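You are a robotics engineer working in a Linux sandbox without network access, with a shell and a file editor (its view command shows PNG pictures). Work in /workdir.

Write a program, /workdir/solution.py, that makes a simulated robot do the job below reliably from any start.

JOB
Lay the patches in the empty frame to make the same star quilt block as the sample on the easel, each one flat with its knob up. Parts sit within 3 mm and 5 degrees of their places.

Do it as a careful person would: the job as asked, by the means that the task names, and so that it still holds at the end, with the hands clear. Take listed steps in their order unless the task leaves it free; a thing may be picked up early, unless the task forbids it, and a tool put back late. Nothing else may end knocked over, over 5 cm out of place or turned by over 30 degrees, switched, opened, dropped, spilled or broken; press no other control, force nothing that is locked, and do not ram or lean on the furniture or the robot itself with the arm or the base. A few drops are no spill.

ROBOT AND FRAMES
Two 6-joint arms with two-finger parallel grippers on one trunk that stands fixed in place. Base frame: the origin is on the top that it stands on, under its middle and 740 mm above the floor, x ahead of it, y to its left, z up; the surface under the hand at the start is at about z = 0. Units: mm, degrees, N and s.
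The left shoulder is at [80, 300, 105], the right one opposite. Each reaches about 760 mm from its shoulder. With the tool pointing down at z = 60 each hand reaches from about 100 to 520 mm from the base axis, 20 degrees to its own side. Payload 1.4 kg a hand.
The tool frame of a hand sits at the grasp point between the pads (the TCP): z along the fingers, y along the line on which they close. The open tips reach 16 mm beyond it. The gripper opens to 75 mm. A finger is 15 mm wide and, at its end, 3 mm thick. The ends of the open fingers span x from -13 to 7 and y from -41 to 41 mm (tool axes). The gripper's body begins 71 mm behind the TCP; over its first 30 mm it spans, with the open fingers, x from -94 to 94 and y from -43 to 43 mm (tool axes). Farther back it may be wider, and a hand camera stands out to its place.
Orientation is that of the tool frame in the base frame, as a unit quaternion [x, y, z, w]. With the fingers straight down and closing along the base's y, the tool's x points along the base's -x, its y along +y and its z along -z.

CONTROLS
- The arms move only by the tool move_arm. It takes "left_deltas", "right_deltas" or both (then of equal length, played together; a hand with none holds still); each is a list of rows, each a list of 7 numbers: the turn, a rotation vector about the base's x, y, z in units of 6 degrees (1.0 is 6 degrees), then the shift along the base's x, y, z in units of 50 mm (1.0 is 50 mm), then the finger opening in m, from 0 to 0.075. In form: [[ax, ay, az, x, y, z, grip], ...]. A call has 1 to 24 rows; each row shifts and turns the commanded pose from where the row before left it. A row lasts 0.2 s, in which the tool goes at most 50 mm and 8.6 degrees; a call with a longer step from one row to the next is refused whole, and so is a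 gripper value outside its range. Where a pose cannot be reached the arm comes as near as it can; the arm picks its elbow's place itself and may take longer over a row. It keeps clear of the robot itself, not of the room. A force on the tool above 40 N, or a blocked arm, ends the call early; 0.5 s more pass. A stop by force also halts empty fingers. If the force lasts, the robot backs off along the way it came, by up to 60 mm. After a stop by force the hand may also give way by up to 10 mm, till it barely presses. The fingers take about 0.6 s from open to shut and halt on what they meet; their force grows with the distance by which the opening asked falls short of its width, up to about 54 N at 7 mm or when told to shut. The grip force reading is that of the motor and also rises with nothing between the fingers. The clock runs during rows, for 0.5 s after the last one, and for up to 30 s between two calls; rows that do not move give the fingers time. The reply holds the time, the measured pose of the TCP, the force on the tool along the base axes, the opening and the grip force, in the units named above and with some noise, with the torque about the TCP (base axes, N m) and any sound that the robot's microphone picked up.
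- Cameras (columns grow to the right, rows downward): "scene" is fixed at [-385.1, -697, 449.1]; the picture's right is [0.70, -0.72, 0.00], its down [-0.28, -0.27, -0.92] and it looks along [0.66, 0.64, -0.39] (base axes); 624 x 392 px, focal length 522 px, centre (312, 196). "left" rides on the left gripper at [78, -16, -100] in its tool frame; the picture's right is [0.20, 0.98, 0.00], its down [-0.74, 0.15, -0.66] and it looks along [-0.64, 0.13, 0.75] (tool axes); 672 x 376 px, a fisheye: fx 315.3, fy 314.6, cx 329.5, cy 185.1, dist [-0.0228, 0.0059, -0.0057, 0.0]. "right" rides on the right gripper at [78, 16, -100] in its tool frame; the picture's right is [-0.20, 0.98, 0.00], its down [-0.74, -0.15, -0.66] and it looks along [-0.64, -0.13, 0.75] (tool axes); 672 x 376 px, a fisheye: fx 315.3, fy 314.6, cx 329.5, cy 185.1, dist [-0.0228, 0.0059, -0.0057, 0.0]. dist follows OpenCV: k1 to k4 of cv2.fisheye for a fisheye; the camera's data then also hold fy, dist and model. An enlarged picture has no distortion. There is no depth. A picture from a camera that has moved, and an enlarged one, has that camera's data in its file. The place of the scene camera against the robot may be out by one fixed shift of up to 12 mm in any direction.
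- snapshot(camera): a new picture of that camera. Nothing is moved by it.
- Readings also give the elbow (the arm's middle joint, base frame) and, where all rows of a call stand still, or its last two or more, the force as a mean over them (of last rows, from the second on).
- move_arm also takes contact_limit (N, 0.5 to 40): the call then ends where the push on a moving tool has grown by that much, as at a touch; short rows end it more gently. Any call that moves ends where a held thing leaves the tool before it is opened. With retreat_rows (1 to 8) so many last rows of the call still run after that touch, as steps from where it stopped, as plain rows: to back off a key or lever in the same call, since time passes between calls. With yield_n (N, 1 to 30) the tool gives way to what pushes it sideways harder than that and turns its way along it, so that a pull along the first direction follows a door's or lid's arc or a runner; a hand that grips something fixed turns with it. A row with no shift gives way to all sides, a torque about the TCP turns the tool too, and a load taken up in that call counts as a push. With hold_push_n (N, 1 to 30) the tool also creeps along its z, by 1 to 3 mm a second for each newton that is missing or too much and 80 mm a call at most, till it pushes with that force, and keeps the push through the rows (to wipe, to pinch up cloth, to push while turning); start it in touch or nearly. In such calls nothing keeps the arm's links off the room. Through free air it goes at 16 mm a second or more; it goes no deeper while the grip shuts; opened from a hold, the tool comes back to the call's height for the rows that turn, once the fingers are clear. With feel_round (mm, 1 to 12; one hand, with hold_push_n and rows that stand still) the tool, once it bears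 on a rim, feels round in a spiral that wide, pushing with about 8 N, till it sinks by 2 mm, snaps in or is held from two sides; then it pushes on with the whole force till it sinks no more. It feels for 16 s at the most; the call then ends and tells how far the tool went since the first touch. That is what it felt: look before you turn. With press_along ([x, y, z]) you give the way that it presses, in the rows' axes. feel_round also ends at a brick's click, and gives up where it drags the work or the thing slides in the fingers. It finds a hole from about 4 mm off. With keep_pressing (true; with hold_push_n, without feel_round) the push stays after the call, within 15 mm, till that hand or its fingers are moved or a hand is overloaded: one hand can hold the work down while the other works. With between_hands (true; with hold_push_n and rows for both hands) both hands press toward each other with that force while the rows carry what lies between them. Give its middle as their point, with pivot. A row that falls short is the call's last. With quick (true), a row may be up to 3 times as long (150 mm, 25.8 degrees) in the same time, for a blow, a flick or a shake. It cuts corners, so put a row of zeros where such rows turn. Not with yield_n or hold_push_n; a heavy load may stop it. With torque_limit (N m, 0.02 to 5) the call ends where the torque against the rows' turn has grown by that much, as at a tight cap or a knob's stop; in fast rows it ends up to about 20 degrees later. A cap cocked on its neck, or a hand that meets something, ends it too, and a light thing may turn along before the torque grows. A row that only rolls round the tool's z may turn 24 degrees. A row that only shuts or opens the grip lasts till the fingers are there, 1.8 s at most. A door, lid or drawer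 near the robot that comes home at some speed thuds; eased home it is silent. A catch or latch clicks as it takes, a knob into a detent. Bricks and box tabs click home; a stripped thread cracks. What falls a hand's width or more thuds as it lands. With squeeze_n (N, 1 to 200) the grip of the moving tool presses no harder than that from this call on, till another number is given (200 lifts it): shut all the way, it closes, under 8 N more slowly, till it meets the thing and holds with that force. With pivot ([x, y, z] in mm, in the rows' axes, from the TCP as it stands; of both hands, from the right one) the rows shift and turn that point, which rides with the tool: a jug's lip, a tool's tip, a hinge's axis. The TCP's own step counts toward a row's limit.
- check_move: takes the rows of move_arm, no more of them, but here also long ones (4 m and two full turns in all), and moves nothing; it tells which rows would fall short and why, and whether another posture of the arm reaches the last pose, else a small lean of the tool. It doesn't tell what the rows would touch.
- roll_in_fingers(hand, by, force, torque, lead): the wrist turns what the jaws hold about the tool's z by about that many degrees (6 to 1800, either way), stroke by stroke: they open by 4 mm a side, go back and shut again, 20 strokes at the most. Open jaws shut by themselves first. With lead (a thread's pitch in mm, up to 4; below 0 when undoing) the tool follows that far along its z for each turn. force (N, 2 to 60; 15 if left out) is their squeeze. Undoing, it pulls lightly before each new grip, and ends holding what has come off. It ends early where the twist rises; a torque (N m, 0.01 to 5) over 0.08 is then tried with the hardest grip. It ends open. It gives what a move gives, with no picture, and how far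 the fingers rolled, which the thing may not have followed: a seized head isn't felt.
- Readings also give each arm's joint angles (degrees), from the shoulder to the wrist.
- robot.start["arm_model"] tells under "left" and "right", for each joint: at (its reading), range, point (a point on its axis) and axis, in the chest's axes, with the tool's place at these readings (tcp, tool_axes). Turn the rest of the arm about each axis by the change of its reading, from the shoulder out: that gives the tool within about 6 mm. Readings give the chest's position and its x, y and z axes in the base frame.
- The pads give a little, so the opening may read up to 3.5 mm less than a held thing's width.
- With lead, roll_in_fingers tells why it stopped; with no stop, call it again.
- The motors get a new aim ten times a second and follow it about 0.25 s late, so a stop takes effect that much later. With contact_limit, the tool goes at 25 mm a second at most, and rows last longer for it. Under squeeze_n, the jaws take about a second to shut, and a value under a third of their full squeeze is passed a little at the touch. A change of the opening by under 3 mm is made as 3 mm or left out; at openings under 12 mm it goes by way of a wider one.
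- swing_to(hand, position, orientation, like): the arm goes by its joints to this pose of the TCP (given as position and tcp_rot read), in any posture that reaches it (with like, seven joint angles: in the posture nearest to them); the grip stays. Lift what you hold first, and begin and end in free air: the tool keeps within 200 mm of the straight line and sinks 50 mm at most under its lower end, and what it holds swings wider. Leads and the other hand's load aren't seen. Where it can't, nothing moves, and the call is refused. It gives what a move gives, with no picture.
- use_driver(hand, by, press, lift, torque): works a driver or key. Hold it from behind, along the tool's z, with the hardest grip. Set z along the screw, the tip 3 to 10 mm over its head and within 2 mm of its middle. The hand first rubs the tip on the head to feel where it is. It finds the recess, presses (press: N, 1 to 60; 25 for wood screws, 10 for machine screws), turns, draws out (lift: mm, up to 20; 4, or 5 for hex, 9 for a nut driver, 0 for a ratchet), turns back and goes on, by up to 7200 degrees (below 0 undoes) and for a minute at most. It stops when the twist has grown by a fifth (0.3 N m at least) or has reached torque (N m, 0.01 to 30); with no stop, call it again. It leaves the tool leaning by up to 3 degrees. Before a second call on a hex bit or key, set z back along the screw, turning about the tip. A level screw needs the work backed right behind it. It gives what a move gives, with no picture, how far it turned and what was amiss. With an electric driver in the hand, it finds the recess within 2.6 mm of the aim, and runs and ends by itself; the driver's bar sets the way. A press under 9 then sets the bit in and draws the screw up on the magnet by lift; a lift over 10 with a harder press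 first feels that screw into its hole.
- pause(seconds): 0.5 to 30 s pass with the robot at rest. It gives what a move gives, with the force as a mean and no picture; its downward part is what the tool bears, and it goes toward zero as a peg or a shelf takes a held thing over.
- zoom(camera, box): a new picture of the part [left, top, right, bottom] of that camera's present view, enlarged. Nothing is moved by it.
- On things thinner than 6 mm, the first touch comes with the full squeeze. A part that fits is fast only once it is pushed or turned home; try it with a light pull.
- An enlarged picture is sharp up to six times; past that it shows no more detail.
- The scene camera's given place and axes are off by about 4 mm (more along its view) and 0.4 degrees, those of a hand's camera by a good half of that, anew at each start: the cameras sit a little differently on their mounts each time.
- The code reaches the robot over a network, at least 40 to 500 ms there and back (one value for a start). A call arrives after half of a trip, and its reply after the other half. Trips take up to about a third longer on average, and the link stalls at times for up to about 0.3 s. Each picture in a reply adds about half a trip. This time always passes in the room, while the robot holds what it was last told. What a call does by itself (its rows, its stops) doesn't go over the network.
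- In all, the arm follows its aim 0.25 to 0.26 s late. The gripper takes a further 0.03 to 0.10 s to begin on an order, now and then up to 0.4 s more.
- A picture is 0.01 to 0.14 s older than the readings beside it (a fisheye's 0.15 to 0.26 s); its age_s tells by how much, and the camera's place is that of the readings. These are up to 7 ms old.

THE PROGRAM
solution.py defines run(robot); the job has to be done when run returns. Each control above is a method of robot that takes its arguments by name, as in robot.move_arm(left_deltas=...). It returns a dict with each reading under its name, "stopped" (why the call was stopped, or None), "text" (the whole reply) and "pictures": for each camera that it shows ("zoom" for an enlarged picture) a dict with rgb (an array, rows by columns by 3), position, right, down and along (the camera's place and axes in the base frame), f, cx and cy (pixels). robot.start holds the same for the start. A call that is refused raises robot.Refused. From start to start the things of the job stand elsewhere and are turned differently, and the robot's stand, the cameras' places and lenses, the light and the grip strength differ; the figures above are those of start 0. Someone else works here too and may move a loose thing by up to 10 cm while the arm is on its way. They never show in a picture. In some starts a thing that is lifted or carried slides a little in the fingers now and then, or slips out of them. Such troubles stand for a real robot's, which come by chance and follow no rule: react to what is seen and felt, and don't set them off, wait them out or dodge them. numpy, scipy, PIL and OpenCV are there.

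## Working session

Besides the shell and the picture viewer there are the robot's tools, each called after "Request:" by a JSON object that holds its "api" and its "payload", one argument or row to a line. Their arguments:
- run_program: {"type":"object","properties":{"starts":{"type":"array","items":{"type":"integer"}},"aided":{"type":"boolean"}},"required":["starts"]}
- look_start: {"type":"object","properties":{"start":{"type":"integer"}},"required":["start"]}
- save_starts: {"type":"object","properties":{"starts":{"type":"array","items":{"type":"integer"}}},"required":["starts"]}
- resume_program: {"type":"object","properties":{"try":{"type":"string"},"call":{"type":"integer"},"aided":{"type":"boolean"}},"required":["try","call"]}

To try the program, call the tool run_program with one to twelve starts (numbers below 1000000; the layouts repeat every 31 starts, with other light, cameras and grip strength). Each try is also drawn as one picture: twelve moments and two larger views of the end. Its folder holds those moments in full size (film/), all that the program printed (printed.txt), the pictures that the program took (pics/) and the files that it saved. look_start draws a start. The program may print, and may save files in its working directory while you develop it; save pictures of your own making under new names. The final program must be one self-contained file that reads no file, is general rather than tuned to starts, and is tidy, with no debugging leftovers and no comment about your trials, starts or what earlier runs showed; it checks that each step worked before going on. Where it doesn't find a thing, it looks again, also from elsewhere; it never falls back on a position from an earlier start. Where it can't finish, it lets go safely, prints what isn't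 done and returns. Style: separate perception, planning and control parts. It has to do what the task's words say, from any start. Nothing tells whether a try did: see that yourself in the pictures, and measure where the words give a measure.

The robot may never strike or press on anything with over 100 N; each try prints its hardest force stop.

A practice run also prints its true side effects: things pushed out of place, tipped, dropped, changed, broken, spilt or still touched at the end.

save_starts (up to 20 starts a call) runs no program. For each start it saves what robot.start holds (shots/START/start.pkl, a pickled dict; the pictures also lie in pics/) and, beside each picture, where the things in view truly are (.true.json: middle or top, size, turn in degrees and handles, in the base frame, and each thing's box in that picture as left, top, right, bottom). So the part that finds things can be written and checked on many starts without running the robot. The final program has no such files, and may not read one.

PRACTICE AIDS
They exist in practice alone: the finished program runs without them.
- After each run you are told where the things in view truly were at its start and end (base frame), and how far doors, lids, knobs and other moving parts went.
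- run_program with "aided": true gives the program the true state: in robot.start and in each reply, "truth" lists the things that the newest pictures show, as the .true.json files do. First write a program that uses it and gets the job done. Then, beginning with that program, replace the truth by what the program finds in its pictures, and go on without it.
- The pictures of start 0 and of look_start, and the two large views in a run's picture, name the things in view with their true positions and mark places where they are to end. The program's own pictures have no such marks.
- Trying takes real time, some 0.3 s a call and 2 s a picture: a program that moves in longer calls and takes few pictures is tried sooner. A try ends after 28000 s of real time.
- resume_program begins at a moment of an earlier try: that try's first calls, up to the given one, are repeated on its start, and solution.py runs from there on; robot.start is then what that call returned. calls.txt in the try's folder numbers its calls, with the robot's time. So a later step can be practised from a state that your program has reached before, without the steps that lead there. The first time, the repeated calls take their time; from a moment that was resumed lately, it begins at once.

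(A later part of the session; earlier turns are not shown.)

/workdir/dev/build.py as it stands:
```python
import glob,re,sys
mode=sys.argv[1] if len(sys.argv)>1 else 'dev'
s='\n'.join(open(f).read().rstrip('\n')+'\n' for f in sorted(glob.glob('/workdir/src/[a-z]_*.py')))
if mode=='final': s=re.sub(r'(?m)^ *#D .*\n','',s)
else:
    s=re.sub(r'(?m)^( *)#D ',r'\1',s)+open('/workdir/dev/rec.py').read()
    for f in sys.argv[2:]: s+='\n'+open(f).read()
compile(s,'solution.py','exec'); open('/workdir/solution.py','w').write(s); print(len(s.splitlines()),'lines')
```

Request:
{"api": "run_program", "payload": {
  "starts": [194,195,196,197,198,199,200,201,202,203]
}}

```text
start 194: the program ran to its end; ended at 1377 s after 608 calls; force stops 0; side effects: none; picture: runs/038_start194/film.png
truly, at the start (base frame, mm): centre patch middle [406.0, 140.0, 11.0], turned -151.0 degrees; blue point patch middle [28.0, 93.0, 11.0], turned -23.0 degrees; blue point patch middle [-18.0, -212.0, 11.0], turned -141.0 degrees; blue point patch middle [552.0, 184.0, 11.0], turned -118.0 degrees; blue point patch middle [34.0, -112.0, 11.0], turned 23.0 degrees; green point patch middle [457.0, -255.0, 11.0], turned 84.0 degrees; green point patch middle [271.0, 127.0, 11.0], turned -107.0 degrees; green point patch middle [105.0, -72.0, 11.0], turned -157.0 degrees; green point patch middle [368.0, -267.0, 11.0], turned 140.0 degrees; large triangle patch middle [379.0, 319.0, 11.0], turned -100.0 degrees; large triangle patch middle [358.0, -475.0, 11.0], turned -37.0 degrees; large triangle patch middle [399.0, -371.0, 11.0], turned -96.0 degrees; large triangle patch middle [441.0, -164.0, 11.0], turned 8.0 degrees; corner patch middle [491.0, -333.0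, 11.0], turned -56.0 degrees; corner patch middle [201.0, 277.0, 11.0], turned 5.0 degrees; corner patch middle [282.0, 285.0, 11.0], turned 112.0 degrees
truly, at the end (base frame, mm): centre patch middle [260.0, -50.0, 19.0], turned -90.0 degrees; blue point patch middle [193.0, -74.0, 19.0], turned 90.0 degrees; blue point patch middle [284.0, -117.0, 19.0], turned 180.0 degrees; blue point patch middle [326.0, -28.0, 19.0], turned -89.0 degrees; blue point patch middle [236.0, 17.0, 19.0], turned 0.0 degrees; green point patch middle [194.0, -26.0, 19.0], turned 89.0 degrees; green point patch middle [327.0, -74.0, 19.0], turned -90.0 degrees; green point patch middle [235.0, -118.0, 19.0], turned 180.0 degrees; green point patch middle [282.0, 18.0, 19.0], turned 0.0 degrees; large triangle patch middle [328.0, -50.0, 19.0], turned -90.0 degrees; large triangle patch middle [259.0, -118.0, 19.0], turned 180.0 degrees; large triangle patch middle [259.0, 19.0, 19.0], turned 0.0 degrees; large triangle patch middle [192.0, -50.0, 19.0], turned 90.0 degrees; corner patch middle [192.0, 18.0, 19.0], turned 90.0 degrees; corner patch middle [328.0, -118.0, 19.0], turned -90.0 degrees; corner patch middle [328.0, 18.0, 19.0], turned -2.0 degrees
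laid 17 worst 2.0

start 195: the program ran to its end; ended at 1441 s after 623 calls; force stops 0; side effects: none; picture: runs/038_start195/film.png
truly, at the start (base frame, mm): centre patch middle [334.0, 216.0, 11.0], turned -6.0 degrees; blue point patch middle [136.0, 66.0, 11.0], turned -177.0 degrees; blue point patch middle [98.0, -76.0, 11.0], turned -43.0 degrees; blue point patch middle [238.0, 178.0, 11.0], turned 133.0 degrees; blue point patch middle [220.0, -367.0, 11.0], turned 109.0 degrees; green point patch middle [358.0, -429.0, 11.0], turned -4.0 degrees; green point patch middle [147.0, 233.0, 11.0], turned -103.0 degrees; green point patch middle [466.0, 266.0, 11.0], turned -103.0 degrees; green point patch middle [470.0, -189.0, 11.0], turned -43.0 degrees; large triangle patch middle [449.0, 449.0, 11.0], turned 95.0 degrees; large triangle patch middle [504.0, -350.0, 11.0], turned 28.0 degrees; large triangle patch middle [403.0, -328.0, 11.0], turned -79.0 degrees; large triangle patch middle [469.0, 56.0, 11.0], turned 91.0 degrees; corner patch middle [321.0, -347.0, 11.0], turned -39.0 degrees; corner patch middle [259.0, 418.0, 11.0], turned 129.0 degrees; corner patch middle [226.0, -259.0, 11.0], turned -89.0 degrees
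truly, at the end (base frame, mm): centre patch middle [310.0, 1.0, 19.0], turned -90.0 degrees; blue point patch middle [288.0, 68.0, 19.0], turned 0.0 degrees; blue point patch middle [332.0, -66.0, 19.0], turned -180.0 degrees; blue point patch middle [378.0, 24.0, 19.0], turned -90.0 degrees; blue point patch middle [242.0, -24.0, 19.0], turned 90.0 degrees; green point patch middle [243.0, 23.0, 19.0], turned 90.0 degrees; green point patch middle [335.0, 68.0, 19.0], turned 0.0 degrees; green point patch middle [376.0, -23.0, 19.0], turned -90.0 degrees; green point patch middle [287.0, -66.0, 19.0], turned -180.0 degrees; large triangle patch middle [379.0, 0.0, 19.0], turned -90.0 degrees; large triangle patch middle [310.0, -69.0, 19.0], turned 180.0 degrees; large triangle patch middle [242.0, 0.0, 19.0], turned 90.0 degrees; large triangle patch middle [311.0, 69.0, 19.0], turned 0.0 degrees; corner patch middle [242.0, 68.0, 19.0], turned 90.0 degrees; corner patch middle [378.0, -68.0, 19.0], turned -90.0 degrees; corner patch middle [378.0, 68.0, 19.0], turned 0.0 degrees
laid 17 worst 2.1

start 196: the program ran to its end; ended at 953 s after 477 calls; force stops 0; side effects: none; picture: runs/038_start196/film.png
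truly, at the start (base frame, mm): centre patch middle [495.0, -89.0, 11.0], turned 120.0 degrees; blue point patch middle [267.0, -23.0, 11.0], turned -52.0 degrees; blue point patch middle [383.0, -622.0, 11.0], turned -26.0 degrees; blue point patch middle [63.0, -445.0, 11.0], turned 74.0 degrees; green point patch middle [214.0, -473.0, 11.0], turned -72.0 degrees; green point patch middle [442.0, 30.0, 11.0], turned 141.0 degrees; green point patch middle [340.0, -30.0, 11.0], turned 164.0 degrees; green point patch middle [423.0, -191.0, 11.0], turned 99.0 degrees; large triangle patch middle [457.0, 177.0, 11.0], turned 163.0 degrees; large triangle patch middle [423.0, -406.0, 11.0], turned -103.0 degrees; large triangle patch middle [174.0, -586.0, 11.0], turned 5.0 degrees; large triangle patch middle [440.0, -282.0, 11.0], turned 92.0 degrees; corner patch middle [422.0, -526.0, 11.0], turned 112.0 degrees; corner patch middle [90.0, -52.0, 11.0], turned 31.0 degrees; corner patch middle [54.0, 145.0, 11.0], turned -67.0 degrees; corner patch middle [314.0, -520.0, 11.0], turned 127.0 degrees
truly, at the end (base frame, mm): centre patch middle [260.0, -250.0, 19.0], turned -90.0 degrees; blue point patch middle [235.0, -184.0, 19.0], turned 0.0 degrees; blue point patch middle [192.0, -274.0, 19.0], turned 91.0 degrees; blue point patch middle [326.0, -227.0, 19.0], turned -90.0 degrees; blue point patch middle [283.0, -317.0, 19.0], turned -180.0 degrees; green point patch middle [193.0, -227.0, 19.0], turned 90.0 degrees; green point patch middle [237.0, -318.0, 19.0], turned -180.0 degrees; green point patch middle [282.0, -183.0, 19.0], turned -1.0 degrees; green point patch middle [326.0, -274.0, 19.0], turned -90.0 degrees; large triangle patch middle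 [261.0, -319.0, 19.0], turned -180.0 degrees; large triangle patch middle [329.0, -250.0, 19.0], turned -90.0 degrees; large triangle patch middle [259.0, -182.0, 19.0], turned 0.0 degrees; large triangle patch middle [191.0, -250.0, 19.0], turned 90.0 degrees; corner patch middle [192.0, -182.0, 19.0], turned 90.0 degrees; corner patch middle [328.0, -318.0, 19.0], turned -90.0 degrees; corner patch middle [192.0, -318.0, 19.0], turned 180.0 degrees
laid 17 worst 1.5

start 197: the program ran to its end; ended at 1375 s after 599 calls; force stops 0; side effects: none; picture: runs/038_start197/film.png
truly, at the start (base frame, mm): centre patch middle [537.0, -101.0, 11.0], turned -101.0 degrees; blue point patch middle [155.0, -349.0, 11.0], turned -74.0 degrees; blue point patch middle [510.0, -204.0, 11.0], turned -136.0 degrees; blue point patch middle [165.0, 46.0, 11.0], turned -24.0 degrees; blue point patch middle [326.0, -490.0, 11.0], turned 89.0 degrees; green point patch middle [424.0, -504.0, 11.0], turned -162.0 degrees; green point patch middle [319.0, -124.0, 11.0], turned 133.0 degrees; green point patch middle [438.0, 149.0, 11.0], turned -123.0 degrees; green point patch middle [90.0, -594.0, 11.0], turned 107.0 degrees; large triangle patch middle [536.0, 21.0, 11.0], turned 94.0 degrees; large triangle patch middle [296.0, -578.0, 11.0], turned -148.0 degrees; large triangle patch middle [175.0, -679.0, 11.0], turned 179.0 degrees; large triangle patch middle [510.0, -475.0, 11.0], turned 102.0 degrees; corner patch middle [494.0, -696.0, 11.0], turned -165.0 degrees; corner patch middle [342.0, 42.0, 11.0], turned -103.0 degrees; corner patch middle [130.0, 137.0, 11.0], turned 120.0 degrees
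truly, at the end (base frame, mm): centre patch middle [309.0, -300.0, 19.0], turned -90.0 degrees; blue point patch middle [335.0, -367.0, 19.0], turned -180.0 degrees; blue point patch middle [286.0, -234.0, 19.0], turned 0.0 degrees; blue point patch middle [377.0, -278.0, 19.0], turned -90.0 degrees; blue point patch middle [242.0, -323.0, 19.0], turned 90.0 degrees; green point patch middle [333.0, -233.0, 19.0], turned 1.0 degrees; green point patch middle [377.0, -324.0, 19.0], turned -90.0 degrees; green point patch middle [285.0, -367.0, 19.0], turned 180.0 degrees; green point patch middle [243.0, -277.0, 19.0], turned 90.0 degrees; large triangle patch middle [310.0, -369.0, 19.0], turned 180.0 degrees; large triangle patch middle [379.0, -300.0, 19.0], turned -90.0 degrees; large triangle patch middle [310.0, -231.0, 19.0], turned 0.0 degrees; large triangle patch middle [241.0, -299.0, 19.0], turned 90.0 degrees; corner patch middle [378.0, -368.0, 19.0], turned -90.0 degrees; corner patch middle [378.0, -232.0, 19.0], turned 0.0 degrees; corner patch middle [242.0, -232.0, 19.0], turned 90.0 degrees
laid 17 worst 1.3

start 198: the program ran to its end; ended at 1312 s after 642 calls; force stops 0; side effects: none; picture: runs/038_start198/film.png
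truly, at the start (base frame, mm): centre patch middle [515.0, 163.0, 11.0], turned -132.0 degrees; blue point patch middle [130.0, -29.0, 11.0], turned -9.0 degrees; blue point patch middle [301.0, -438.0, 11.0], turned 65.0 degrees; blue point patch middle [388.0, 180.0, 11.0], turned 120.0 degrees; green point patch middle [166.0, -376.0, 11.0], turned 165.0 degrees; green point patch middle [223.0, 327.0, 11.0], turned -36.0 degrees; green point patch middle [293.0, 210.0, 11.0], turned -86.0 degrees; green point patch middle [91.0, -179.0, 11.0], turned 90.0 degrees; large triangle patch middle [511.0, 422.0, 11.0], turned -83.0 degrees; large triangle patch middle [423.0, -219.0, 11.0], turned -174.0 degrees; large triangle patch middle [450.0, -372.0, 11.0], turned -42.0 degrees; large triangle patch middle [499.0, -99.0, 11.0], turned 140.0 degrees; corner patch middle [263.0, -165.0, 11.0], turned 104.0 degrees; corner patch middle [33.0, 96.0, 11.0], turned 26.0 degrees; corner patch middle [372.0, 405.0, 11.0], turned -76.0 degrees; corner patch middle [327.0, -345.0, 11.0], turned -62.0 degrees
truly, at the end (base frame, mm): centre patch middle [310.0, 0.0, 19.0], turned -90.0 degrees; blue point patch middle [335.0, -67.0, 19.0], turned -179.0 degrees; blue point patch middle [243.0, -23.0, 19.0], turned 90.0 degrees; blue point patch middle [377.0, 25.0, 19.0], turned -90.0 degrees; blue point patch middle [286.0, 67.0, 19.0], turned 0.0 degrees; green point patch middle [286.0, -67.0, 19.0], turned -180.0 degrees; green point patch middle [334.0, 67.0, 19.0], turned 0.0 degrees; green point patch middle [378.0, -24.0, 19.0], turned -90.0 degrees; green point patch middle [243.0, 23.0, 19.0], turned 90.0 degrees; large triangle patch middle [309.0,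 69.0, 19.0], turned 0.0 degrees; large triangle patch middle [378.0, 1.0, 19.0], turned -90.0 degrees; large triangle patch middle [241.0, -1.0, 19.0], turned 90.0 degrees; large triangle patch middle [310.0, -68.0, 19.0], turned -180.0 degrees; corner patch middle [242.0, 68.0, 19.0], turned 90.0 degrees; corner patch middle [378.0, -68.0, 19.0], turned -90.0 degrees; corner patch middle [378.0, 68.0, 19.0], turned 0.0 degrees
laid 17 worst 1.9

start 199: the program ran to its end; ended at 1120 s after 552 calls; force stops 0; side effects: none; picture: runs/038_start199/film.png
truly, at the start (base frame, mm): centre patch middle [457.0, 190.0, 11.0], turned -153.0 degrees; blue point patch middle [357.0, 340.0, 11.0], turned 50.0 degrees; blue point patch middle [272.0, -385.0, 11.0], turned 179.0 degrees; blue point patch middle [135.0, -47.0, 11.0], turned 151.0 degrees; blue point patch middle [258.0, -153.0, 11.0], turned -28.0 degrees; green point patch middle [354.0, -355.0, 11.0], turned 164.0 degrees; green point patch middle [223.0, 429.0, 11.0], turned -118.0 degrees; green point patch middle [447.0, 315.0, 11.0], turned -127.0 degrees; green point patch middle [548.0, -287.0, 11.0], turned -86.0 degrees; large triangle patch middle [536.0, 357.0, 11.0], turned -85.0 degrees; large triangle patch middle [420.0, -244.0, 11.0], turned 150.0 degrees; large triangle patch middle [526.0, -374.0, 11.0], turned 11.0 degrees; large triangle patch middle [474.0, -61.0, 11.0], turned 82.0 degrees; corner patch middle [403.0, -156.0, 11.0], turned -83.0 degrees; corner patch middle [254.0, 188.0, 11.0], turned -149.0 degrees; corner patch middle [406.0, 430.0, 11.0], turned 179.0 degrees
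truly, at the end (base frame, mm): centre patch middle [310.0, 1.0, 19.0], turned -90.0 degrees; blue point patch middle [376.0, 23.0, 19.0], turned -90.0 degrees; blue point patch middle [333.0, -68.0, 19.0], turned -180.0 degrees; blue point patch middle [287.0, 67.0, 19.0], turned 0.0 degrees; blue point patch middle [243.0, -24.0, 19.0], turned 90.0 degrees; green point patch middle [243.0, 24.0, 19.0], turned 90.0 degrees; green point patch middle [376.0, -23.0, 19.0], turned -90.0 degrees; green point patch middle [333.0, 67.0, 19.0], turned 0.0 degrees; green point patch middle [287.0, -66.0, 19.0], turned -180.0 degrees; large triangle patch middle [309.0, 68.0, 19.0], turned 0.0 degrees; large triangle patch middle [379.0, 2.0, 19.0], turned -90.0 degrees; large triangle patch middle [309.0, -69.0, 19.0], turned -180.0 degrees; large triangle patch middle [242.0, 1.0, 19.0], turned 90.0 degrees; corner patch middle [242.0, -68.0, 19.0], turned -180.0 degrees; corner patch middle [378.0, 68.0, 19.0], turned 0.0 degrees; corner patch middle [242.0, 68.0, 19.0], turned 90.0 degrees
laid 17 worst 2.0

start 200: the program ran to its end; ended at 880 s after 469 calls; force stops 0; side effects: none; picture: runs/038_start200/film.png
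truly, at the start (base frame, mm): centre patch middle [538.0, -59.0, 11.0], turned -170.0 degrees; blue point patch middle [134.0, -58.0, 11.0], turned -23.0 degrees; blue point patch middle [320.0, -511.0, 11.0], turned 160.0 degrees; blue point patch middle [145.0, -227.0, 11.0], turned 64.0 degrees; blue point patch middle [164.0, -356.0, 11.0], turned -58.0 degrees; green point patch middle [207.0, -633.0, 11.0], turned 154.0 degrees; green point patch middle [239.0, 87.0, 11.0], turned -56.0 degrees; green point patch middle [381.0, -392.0, 11.0], turned 167.0 degrees; large triangle patch middle [319.0, 244.0, 11.0], turned 92.0 degrees; large triangle patch middle [221.0, -492.0, 11.0], turned -27.0 degrees; large triangle patch middle [493.0, -529.0, 11.0], turned 175.0 degrees; large triangle patch middle [468.0, -324.0, 11.0], turned -73.0 degrees; corner patch middle [288.0, -352.0, 11.0], turned -79.0 degrees; corner patch middle [291.0, -3.0, 11.0], turned 138.0 degrees; corner patch middle [388.0, 55.0, 11.0], turned -165.0 degrees; corner patch middle [553.0, -458.0, 11.0], turned 16.0 degrees
truly, at the end (base frame, mm): centre patch middle [310.0, -200.0, 19.0], turned -90.0 degrees; blue point patch middle [286.0, -133.0, 19.0], turned 0.0 degrees; blue point patch middle [378.0, -177.0, 19.0], turned -90.0 degrees; blue point patch middle [244.0, -223.0, 19.0], turned 91.0 degrees; blue point patch middle [333.0, -267.0, 19.0], turned 180.0 degrees; green point patch middle [243.0, -177.0, 19.0], turned 90.0 degrees; green point patch middle [377.0, -224.0, 19.0], turned -90.0 degrees; green point patch middle [288.0, -266.0, 19.0], turned -180.0 degrees; green point patch middle [333.0, -133.0, 19.0], turned 0.0 degrees; large triangle patch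 middle [310.0, -269.0, 19.0], turned 180.0 degrees; large triangle patch middle [310.0, -131.0, 19.0], turned 0.0 degrees; large triangle patch middle [242.0, -200.0, 19.0], turned 90.0 degrees; large triangle patch middle [379.0, -201.0, 19.0], turned -90.0 degrees; corner patch middle [242.0, -132.0, 19.0], turned 90.0 degrees; corner patch middle [378.0, -132.0, 19.0], turned 0.0 degrees; corner patch middle [242.0, -268.0, 19.0], turned 180.0 degrees
laid 17 worst 1.3

start 201: the program ran to its end; ended at 1137 s after 537 calls; force stops 0; side effects: none; picture: runs/038_start201/film.png
truly, at the start (base frame, mm): centre patch middle [512.0, 301.0, 11.0], turned -178.0 degrees; blue point patch middle [378.0, 285.0, 11.0], turned 173.0 degrees; blue point patch middle [257.0, -405.0, 11.0], turned 96.0 degrees; blue point patch middle [355.0, 184.0, 11.0], turned 146.0 degrees; blue point patch middle [512.0, -186.0, 11.0], turned -64.0 degrees; green point patch middle [475.0, -375.0, 11.0], turned -137.0 degrees; green point patch middle [273.0, 374.0, 11.0], turned -130.0 degrees; green point patch middle [424.0, 392.0, 11.0], turned 29.0 degrees; green point patch middle [95.0, -125.0, 11.0], turned 109.0 degrees; large triangle patch middle [501.0, 76.0, 11.0], turned 116.0 degrees; large triangle patch middle [123.0, 21.0, 11.0], turned 114.0 degrees; large triangle patch middle [218.0, -259.0, 11.0], turned 177.0 degrees; large triangle patch middle [519.0, -60.0, 11.0], turned -88.0 degrees; corner patch middle [363.0, -352.0, 11.0], turned 161.0 degrees; corner patch middle [119.0, 203.0, 11.0], turned 74.0 degrees; corner patch middle [423.0, -274.0, 11.0], turned -42.0 degrees
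truly, at the end (base frame, mm): centre patch middle [311.0, 0.0, 19.0], turned -90.0 degrees; blue point patch middle [378.0, 23.0, 19.0], turned -90.0 degrees; blue point patch middle [334.0, -66.0, 19.0], turned 180.0 degrees; blue point patch middle [287.0, 66.0, 19.0], turned 0.0 degrees; blue point patch middle [244.0, -23.0, 19.0], turned 90.0 degrees; green point patch middle [245.0, 23.0, 19.0], turned 89.0 degrees; green point patch middle [333.0, 66.0, 19.0], turned 0.0 degrees; green point patch middle [378.0, -24.0, 19.0], turned -90.0 degrees; green point patch middle [287.0, -67.0, 19.0], turned -180.0 degrees; large triangle patch middle [310.0, 69.0, 19.0], turned 0.0 degrees; large triangle patch middle [379.0, 0.0, 19.0], turned -90.0 degrees; large triangle patch middle [242.0, 0.0, 19.0], turned 90.0 degrees; large triangle patch middle [310.0, -68.0, 19.0], turned 180.0 degrees; corner patch middle [242.0, -68.0, 19.0], turned 180.0 degrees; corner patch middle [378.0, 68.0, 19.0], turned 0.0 degrees; corner patch middle [378.0, -68.0, 19.0], turned -90.0 degrees
laid 17 worst 2.0

start 202: the program ran to its end; ended at 1029 s after 484 calls; force stops 0; side effects: none; picture: runs/038_start202/film.png
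truly, at the start (base frame, mm): centre patch middle [504.0, 109.0, 11.0], turned -85.0 degrees; blue point patch middle [498.0, -9.0, 11.0], turned -5.0 degrees; blue point patch middle [294.0, -342.0, 11.0], turned -28.0 degrees; blue point patch middle [491.0, 215.0, 11.0], turned -101.0 degrees; blue point patch middle [381.0, -251.0, 11.0], turned 179.0 degrees; green point patch middle [156.0, -307.0, 11.0], turned 14.0 degrees; green point patch middle [363.0, 118.0, 11.0], turned 93.0 degrees; green point patch middle [182.0, 219.0, 11.0], turned -85.0 degrees; green point patch middle [165.0, -230.0, 11.0], turned 37.0 degrees; large triangle patch middle [472.0, 339.0, 11.0], turned 147.0 degrees; large triangle patch middle [176.0, -405.0, 11.0], turned 0.0 degrees; large triangle patch middle [385.0, -369.0, 11.0], turned -94.0 degrees; large triangle patch middle [498.0, -110.0, 11.0], turned 85.0 degrees; corner patch middle [485.0, -440.0, 11.0], turned -60.0 degrees; corner patch middle [272.0, 110.0, 11.0], turned -26.0 degrees; corner patch middle [112.0, 162.0, 11.0], turned -45.0 degrees
truly, at the end (base frame, mm): centre patch middle [311.0, -50.0, 19.0], turned -90.0 degrees; blue point patch middle [333.0, -116.0, 19.0], turned 180.0 degrees; blue point patch middle [288.0, 17.0, 19.0], turned -1.0 degrees; blue point patch middle [377.0, -27.0, 19.0], turned -90.0 degrees; blue point patch middle [243.0, -73.0, 19.0], turned 90.0 degrees; green point patch middle [286.0, -116.0, 19.0], turned -180.0 degrees; green point patch middle [333.0, 17.0, 19.0], turned 0.0 degrees; green point patch middle [243.0, -27.0, 19.0], turned 90.0 degrees; green point patch middle [379.0, -72.0, 19.0], turned -90.0 degrees; large triangle patch middle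 [310.0, 18.0, 19.0], turned -1.0 degrees; large triangle patch middle [241.0, -50.0, 19.0], turned 90.0 degrees; large triangle patch middle [379.0, -49.0, 19.0], turned -90.0 degrees; large triangle patch middle [309.0, -118.0, 19.0], turned -180.0 degrees; corner patch middle [242.0, -118.0, 19.0], turned 180.0 degrees; corner patch middle [242.0, 18.0, 19.0], turned 90.0 degrees; corner patch middle [378.0, 18.0, 19.0], turned 0.0 degrees
laid 17 worst 1.8

start 203: the program ran to its end; ended at 1020 s after 488 calls; force stops 0; side effects: none; picture: runs/038_start203/film.png
truly, at the start (base frame, mm): centre patch middle [415.0, 322.0, 11.0], turned 63.0 degrees; blue point patch middle [470.0, 135.0, 11.0], turned -26.0 degrees; blue point patch middle [432.0, -359.0, 11.0], turned -86.0 degrees; blue point patch middle [199.0, 378.0, 11.0], turned -71.0 degrees; blue point patch middle [271.0, -148.0, 11.0], turned 0.0 degrees; green point patch middle [91.0, -123.0, 11.0], turned -118.0 degrees; green point patch middle [311.0, 448.0, 11.0], turned 146.0 degrees; green point patch middle [392.0, 516.0, 11.0], turned 10.0 degrees; green point patch middle [219.0, -224.0, 11.0], turned 98.0 degrees; large triangle patch middle [599.0, 292.0, 11.0], turned 89.0 degrees; large triangle patch middle [118.0, 13.0, 11.0], turned -59.0 degrees; large triangle patch middle [382.0, -117.0, 11.0], turned -128.0 degrees; large triangle patch middle [254.0, 281.0, 11.0], turned 175.0 degrees; corner patch middle [186.0, -297.0, 11.0], turned 53.0 degrees; corner patch middle [87.0, 138.0, 11.0], turned 68.0 degrees; corner patch middle [497.0, 473.0, 11.0], turned -8.0 degrees
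truly, at the end (base frame, mm): centre patch middle [310.0, 100.0, 19.0], turned -90.0 degrees; blue point patch middle [287.0, 167.0, 19.0], turned 0.0 degrees; blue point patch middle [334.0, 33.0, 19.0], turned -180.0 degrees; blue point patch middle [377.0, 123.0, 19.0], turned -90.0 degrees; blue point patch middle [243.0, 77.0, 19.0], turned 90.0 degrees; green point patch middle [243.0, 124.0, 19.0], turned 90.0 degrees; green point patch middle [378.0, 77.0, 19.0], turned -89.0 degrees; green point patch middle [333.0, 168.0, 19.0], turned 0.0 degrees; green point patch middle [286.0, 33.0, 19.0], turned 180.0 degrees; large triangle patch middle [309.0, 31.0, 19.0], turned 180.0 degrees; large triangle patch middle [310.0, 169.0, 19.0], turned 0.0 degrees; large triangle patch middle [241.0, 101.0, 19.0], turned 90.0 degrees; large triangle patch middle [379.0, 101.0, 19.0], turned -90.0 degrees; corner patch middle [242.0, 32.0, 19.0], turned 180.0 degrees; corner patch middle [378.0, 168.0, 19.0], turned 0.0 degrees; corner patch middle [378.0, 32.0, 19.0], turned -90.0 degrees
laid 17 worst 1.5
```

```bash
cd /workdir && export OMP_NUM_THREADS=1 OPENBLAS_NUM_THREADS=1 && python3 dev/ev.py 038 | grep -v "Q[0-3] *$" | cut -c1-220; for d in runs/038_start*; do echo "$d $(grep -h 'MOVE c' $d/notes.txt | awk '{printf "%s%s:%s%s ", substr($5,1,2), substr($6,1,1), $7, ($0 ~ /relay/ ? "*" : "")}')"; done
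```

```text
== 038_start194
59/p25 corL(264,290) blocked INSPECT 
218/p70 corL(184,281) Q0 blocked INSPECT 
328/p101 larR(432,-152) INSPECT 
535/p162 bluL(2,89) NR 
562/p168 bluR(-25,-201) INSPECT
== 038_start195
119/p41 corL(29,157) Q0 blockedx2 INSPECT 
193/p61 larL(432,453) blocked INSPECT 
528/p159 bluR(78,-77) NR 
579/p171 greL(186,257) INSPECT
== 038_start196
222/p72 larL*(452,178) T:fingers missed knob s 
444/p137 greR(439,47) INSPECT
== 038_start197
208/p68 larR(172,-684) pk[p69 0.15] T:large is not where it was s 
245/p79 larR(502,-478) INSPECT 
488/p148 greR(377,64) OFF green [-1.3 -2.2  0.   0.  
510/p154 greR* CLEAR(272,-362) s 
526/p156 greR(282,-482) NR 
568/p166 bluR(153,-480) INSPECT
== 038_start198
185/p60 corR(314,-345) NR 
276/p86 larR(412,-225) blocked INSPECT 
341/p105 larR(438,-371) INSPECT 
600/p178 greR(147,-363) INSPECT
== 038_start199
129/p45 corR(139,-156) blocked INSPECT 
181/p59 larR(413,-246) blocked INSPECT 
502/p152 bluR(275,-374) INSPECT
== 038_start200
438/p136 bluR(138,-244) INSPECT
== 038_start201
172/p55 larR(220,-260) ih[0.7mm 7° 0.9] 
493/p146 bluR(268,-410) INSPECT
== 038_start202
46/p20 corL(264,111) pk[p21 0.05] T:corner is not where it was s 
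444/p138 greR(159,-313) INSPECT
== 038_start203
188/p63 larR(386,-123) INSPECT 
348/p113 bluL(462,127) INSPECT 
445/p144 greR(80,-128) INSPECT
runs/038_start194 col:0.00 col:0.00 cor:0.00 cor:0.00 cor:0.00 cor:0.00 col:0.62 cel:0.00 cel:0.00 
runs/038_start195 col:0.00 col:0.00 cor:0.00 cor:0.00 cor:0.00 cor:0.00 col:5.04 cel:0.00 
runs/038_start196 cor:0.00 cor:0.00 cor:0.00 cor:0.00 cor:0.00 cor:7.17 cor:3.99 cer:2.97 cer:6.24 
runs/038_start197 cor:0.00 cor:0.00 cor:0.10 cor:0.10 cor:0.46 cor:0.46 cor:19.11* cor:19.11* cor:0.00 cer:1.13 cer:1.65 
runs/038_start198 col:0.00 col:0.00 cor:0.00 cor:0.00 cor:0.00 cor:0.00 col:3.04 cel:0.00 cel:0.00 
runs/038_start199 col:0.00 col:0.00 col:0.00 col:0.00 cor:0.00 cor:0.00 cor:0.00 cor:0.00 cel:0.00 cel:0.00 
runs/038_start200 cor:0.00 cor:0.00 cor:0.00 cor:0.00 cor:0.00 cor:0.00 cor:5.54 cer:3.27 cer:9.73 
runs/038_start201 col:0.00 col:0.00 cor:0.00 cor:0.00 cor:0.00 cor:0.00 col:6.81 cel:0.00 cel:0.00 
runs/038_start202 col:0.00 col:0.00 col:0.00 col:0.00 col:0.00 cor:0.00 cor:0.00 cor:2.72 cor:2.50 cel:0.00 
runs/038_start203 col:0.00 col:0.00 col:0.00 cor:0.00 col:1.08 col:0.00 cel:0.00 cel:0.00 
```

```bash
cd /workdir && python3 dev/build.py final && awk 'length>100' solution.py; grep -n "truth\|note(\|show(\|imwrite\|open(\|#D" solution.py; python3 -m pyflakes solution.py 2>&1 | head; diff /tmp/sol_final_v10.py solution.py | grep '^[<>]' | head -130
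```

```text
2141 lines
python3.13: No module named pyflakes
> def detail_of(values, shown):
>     """Values on a square grid, free of broad shading; zero where they are not shown."""
>     size = int(len(values) ** 0.5)
>     values, shown = np.float32([values, shown]).reshape(2, size, size)
>     total, weight = (cv2.GaussianBlur(layer, (0, 0), 2.5) for layer in (values * shown, shown))
>     return (values - total / (weight + 1e-6)) * shown
> 
> 
> def print_of(picture, patch):
>     """The pale figures on a square patch, told by colour so that shadows do not count."""
>     half = patch.shape.outline.max() - 2.0
>     points = apply(patch.pose, at_height(grid(half, half / 20), THICKNESS))
>     colours, shown = picture.sample(picture.project(points))
>     bright = colours[:, 0] > np.median(colours[:, 0])
>     shown &= bright | picture.has_colour(colours, patch.kind, faint=True)
>     shown &= ~covered(picture.eye, points, [patch])
>     return detail_of(-np.log(0.1 + np.linalg.norm(picture.tints(colours), axis=1)), shown)
> 
> 
> def quarters_to_match(own, models):
>     """By how many quarters to turn a square's axes for its print to match; 0 if it is not plain."""
>     scores = [np.mean([cv2.matchTemplate(np.pad(model, 3), np.rot90(own, quarters).copy(),
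>                                          cv2.TM_CCORR_NORMED).max() for model in models])
>               for quarters in range(4)]
>     second, best = sorted(scores)[2:]
>     return np.argmax(scores) if best > second + 0.08 else 0
> 
> 
<     """The print on a patch's face, free of broad shading, on a grid; zero where it is hidden."""
>     """The light and dark of a patch's face, on a grid of millimetres."""
<     size = int(len(points) ** 0.5)
<     light, shown = np.float32([np.log(colours[:, 0] + 16), shown]).reshape(2, size, size)
<     total, weight = (cv2.GaussianBlur(layer, (0, 0), 2.5) for layer in (light * shown, shown))
<     return (light - total / (weight + 1e-6)) * shown
>     return detail_of(np.log(colours[:, 0] + 16), shown)
>     TURNED_PRINT_COST = 30.0
<                 steps = round(yaw / GRIP_YAWS[1])
<                 yield place, place.pose @ flat_pose(0, 0, yaw), turned(costs, steps)
>                 steps, extra = round(yaw / GRIP_YAWS[1]), self.TURNED_PRINT_COST * (yaw > 0)
>                 yield place, place.pose @ flat_pose(0, 0, yaw), turned(costs, steps) + extra
>         self.prints = {}               # the prints of the sample's squares, by kind
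>         self.oriented = set()          # the squares whose axes have been turned to their print
<         """Read which colour each point of the star has."""
>         """Read which colour each point of the star has, and how the squares' prints lie."""
<                     self.places = places
<                     self.planner.solids.append(easel_solid(seen[0]))
<                     return
<         raise Trouble("the sample could not be read")
>                     break
>         else:
>             raise Trouble("the sample could not be read")
>         self.places = places
>         self.planner.solids.append(easel_solid(seen[0]))
>         for kind in ("centre", "corner"):
>             self.prints[kind] = [print_of(picture, Thing(kind, seen[0] @ place.pose))
>                                  for place in places if place.kind == kind]
<     def take(self, move):
<         """Take a patch that lies flat on the table, after a close look; measure it in the hand."""
>     def reorient(self, patch, picture, pose):
>         """Turn a square's axes to its print, as seen at this pose; gives whether they changed."""
>         if patch.kind not in self.prints or patch in self.oriented:
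>             return False
>         own = print_of(picture, Thing(patch.kind, pose))
>         quarters = quarters_to_match(own, self.prints[patch.kind])
>         if quarters:
>             patch.pose = patch.pose @ flat_pose(0, 0, quarters * np.pi / 2)
>             self.oriented.add(patch)
>         return quarters > 0
> 
>     def carry(self, move):
>         """Bring a patch that lies flat to its goal, unless a close look calls for a new plan."""
>         if self.reorient(patch, picture, found.pose):
>             self.loose.append(patch)
>             return
>         if move.place:
>             self.lay(move.place, move.goal)
>         else:
>             self.set_aside(move.goal)
<             self.take(move)
<             if move.place:
<                 self.lay(move.place, move.goal)
<             else:
<                 self.set_aside(move.goal)
>             self.carry(move)
```

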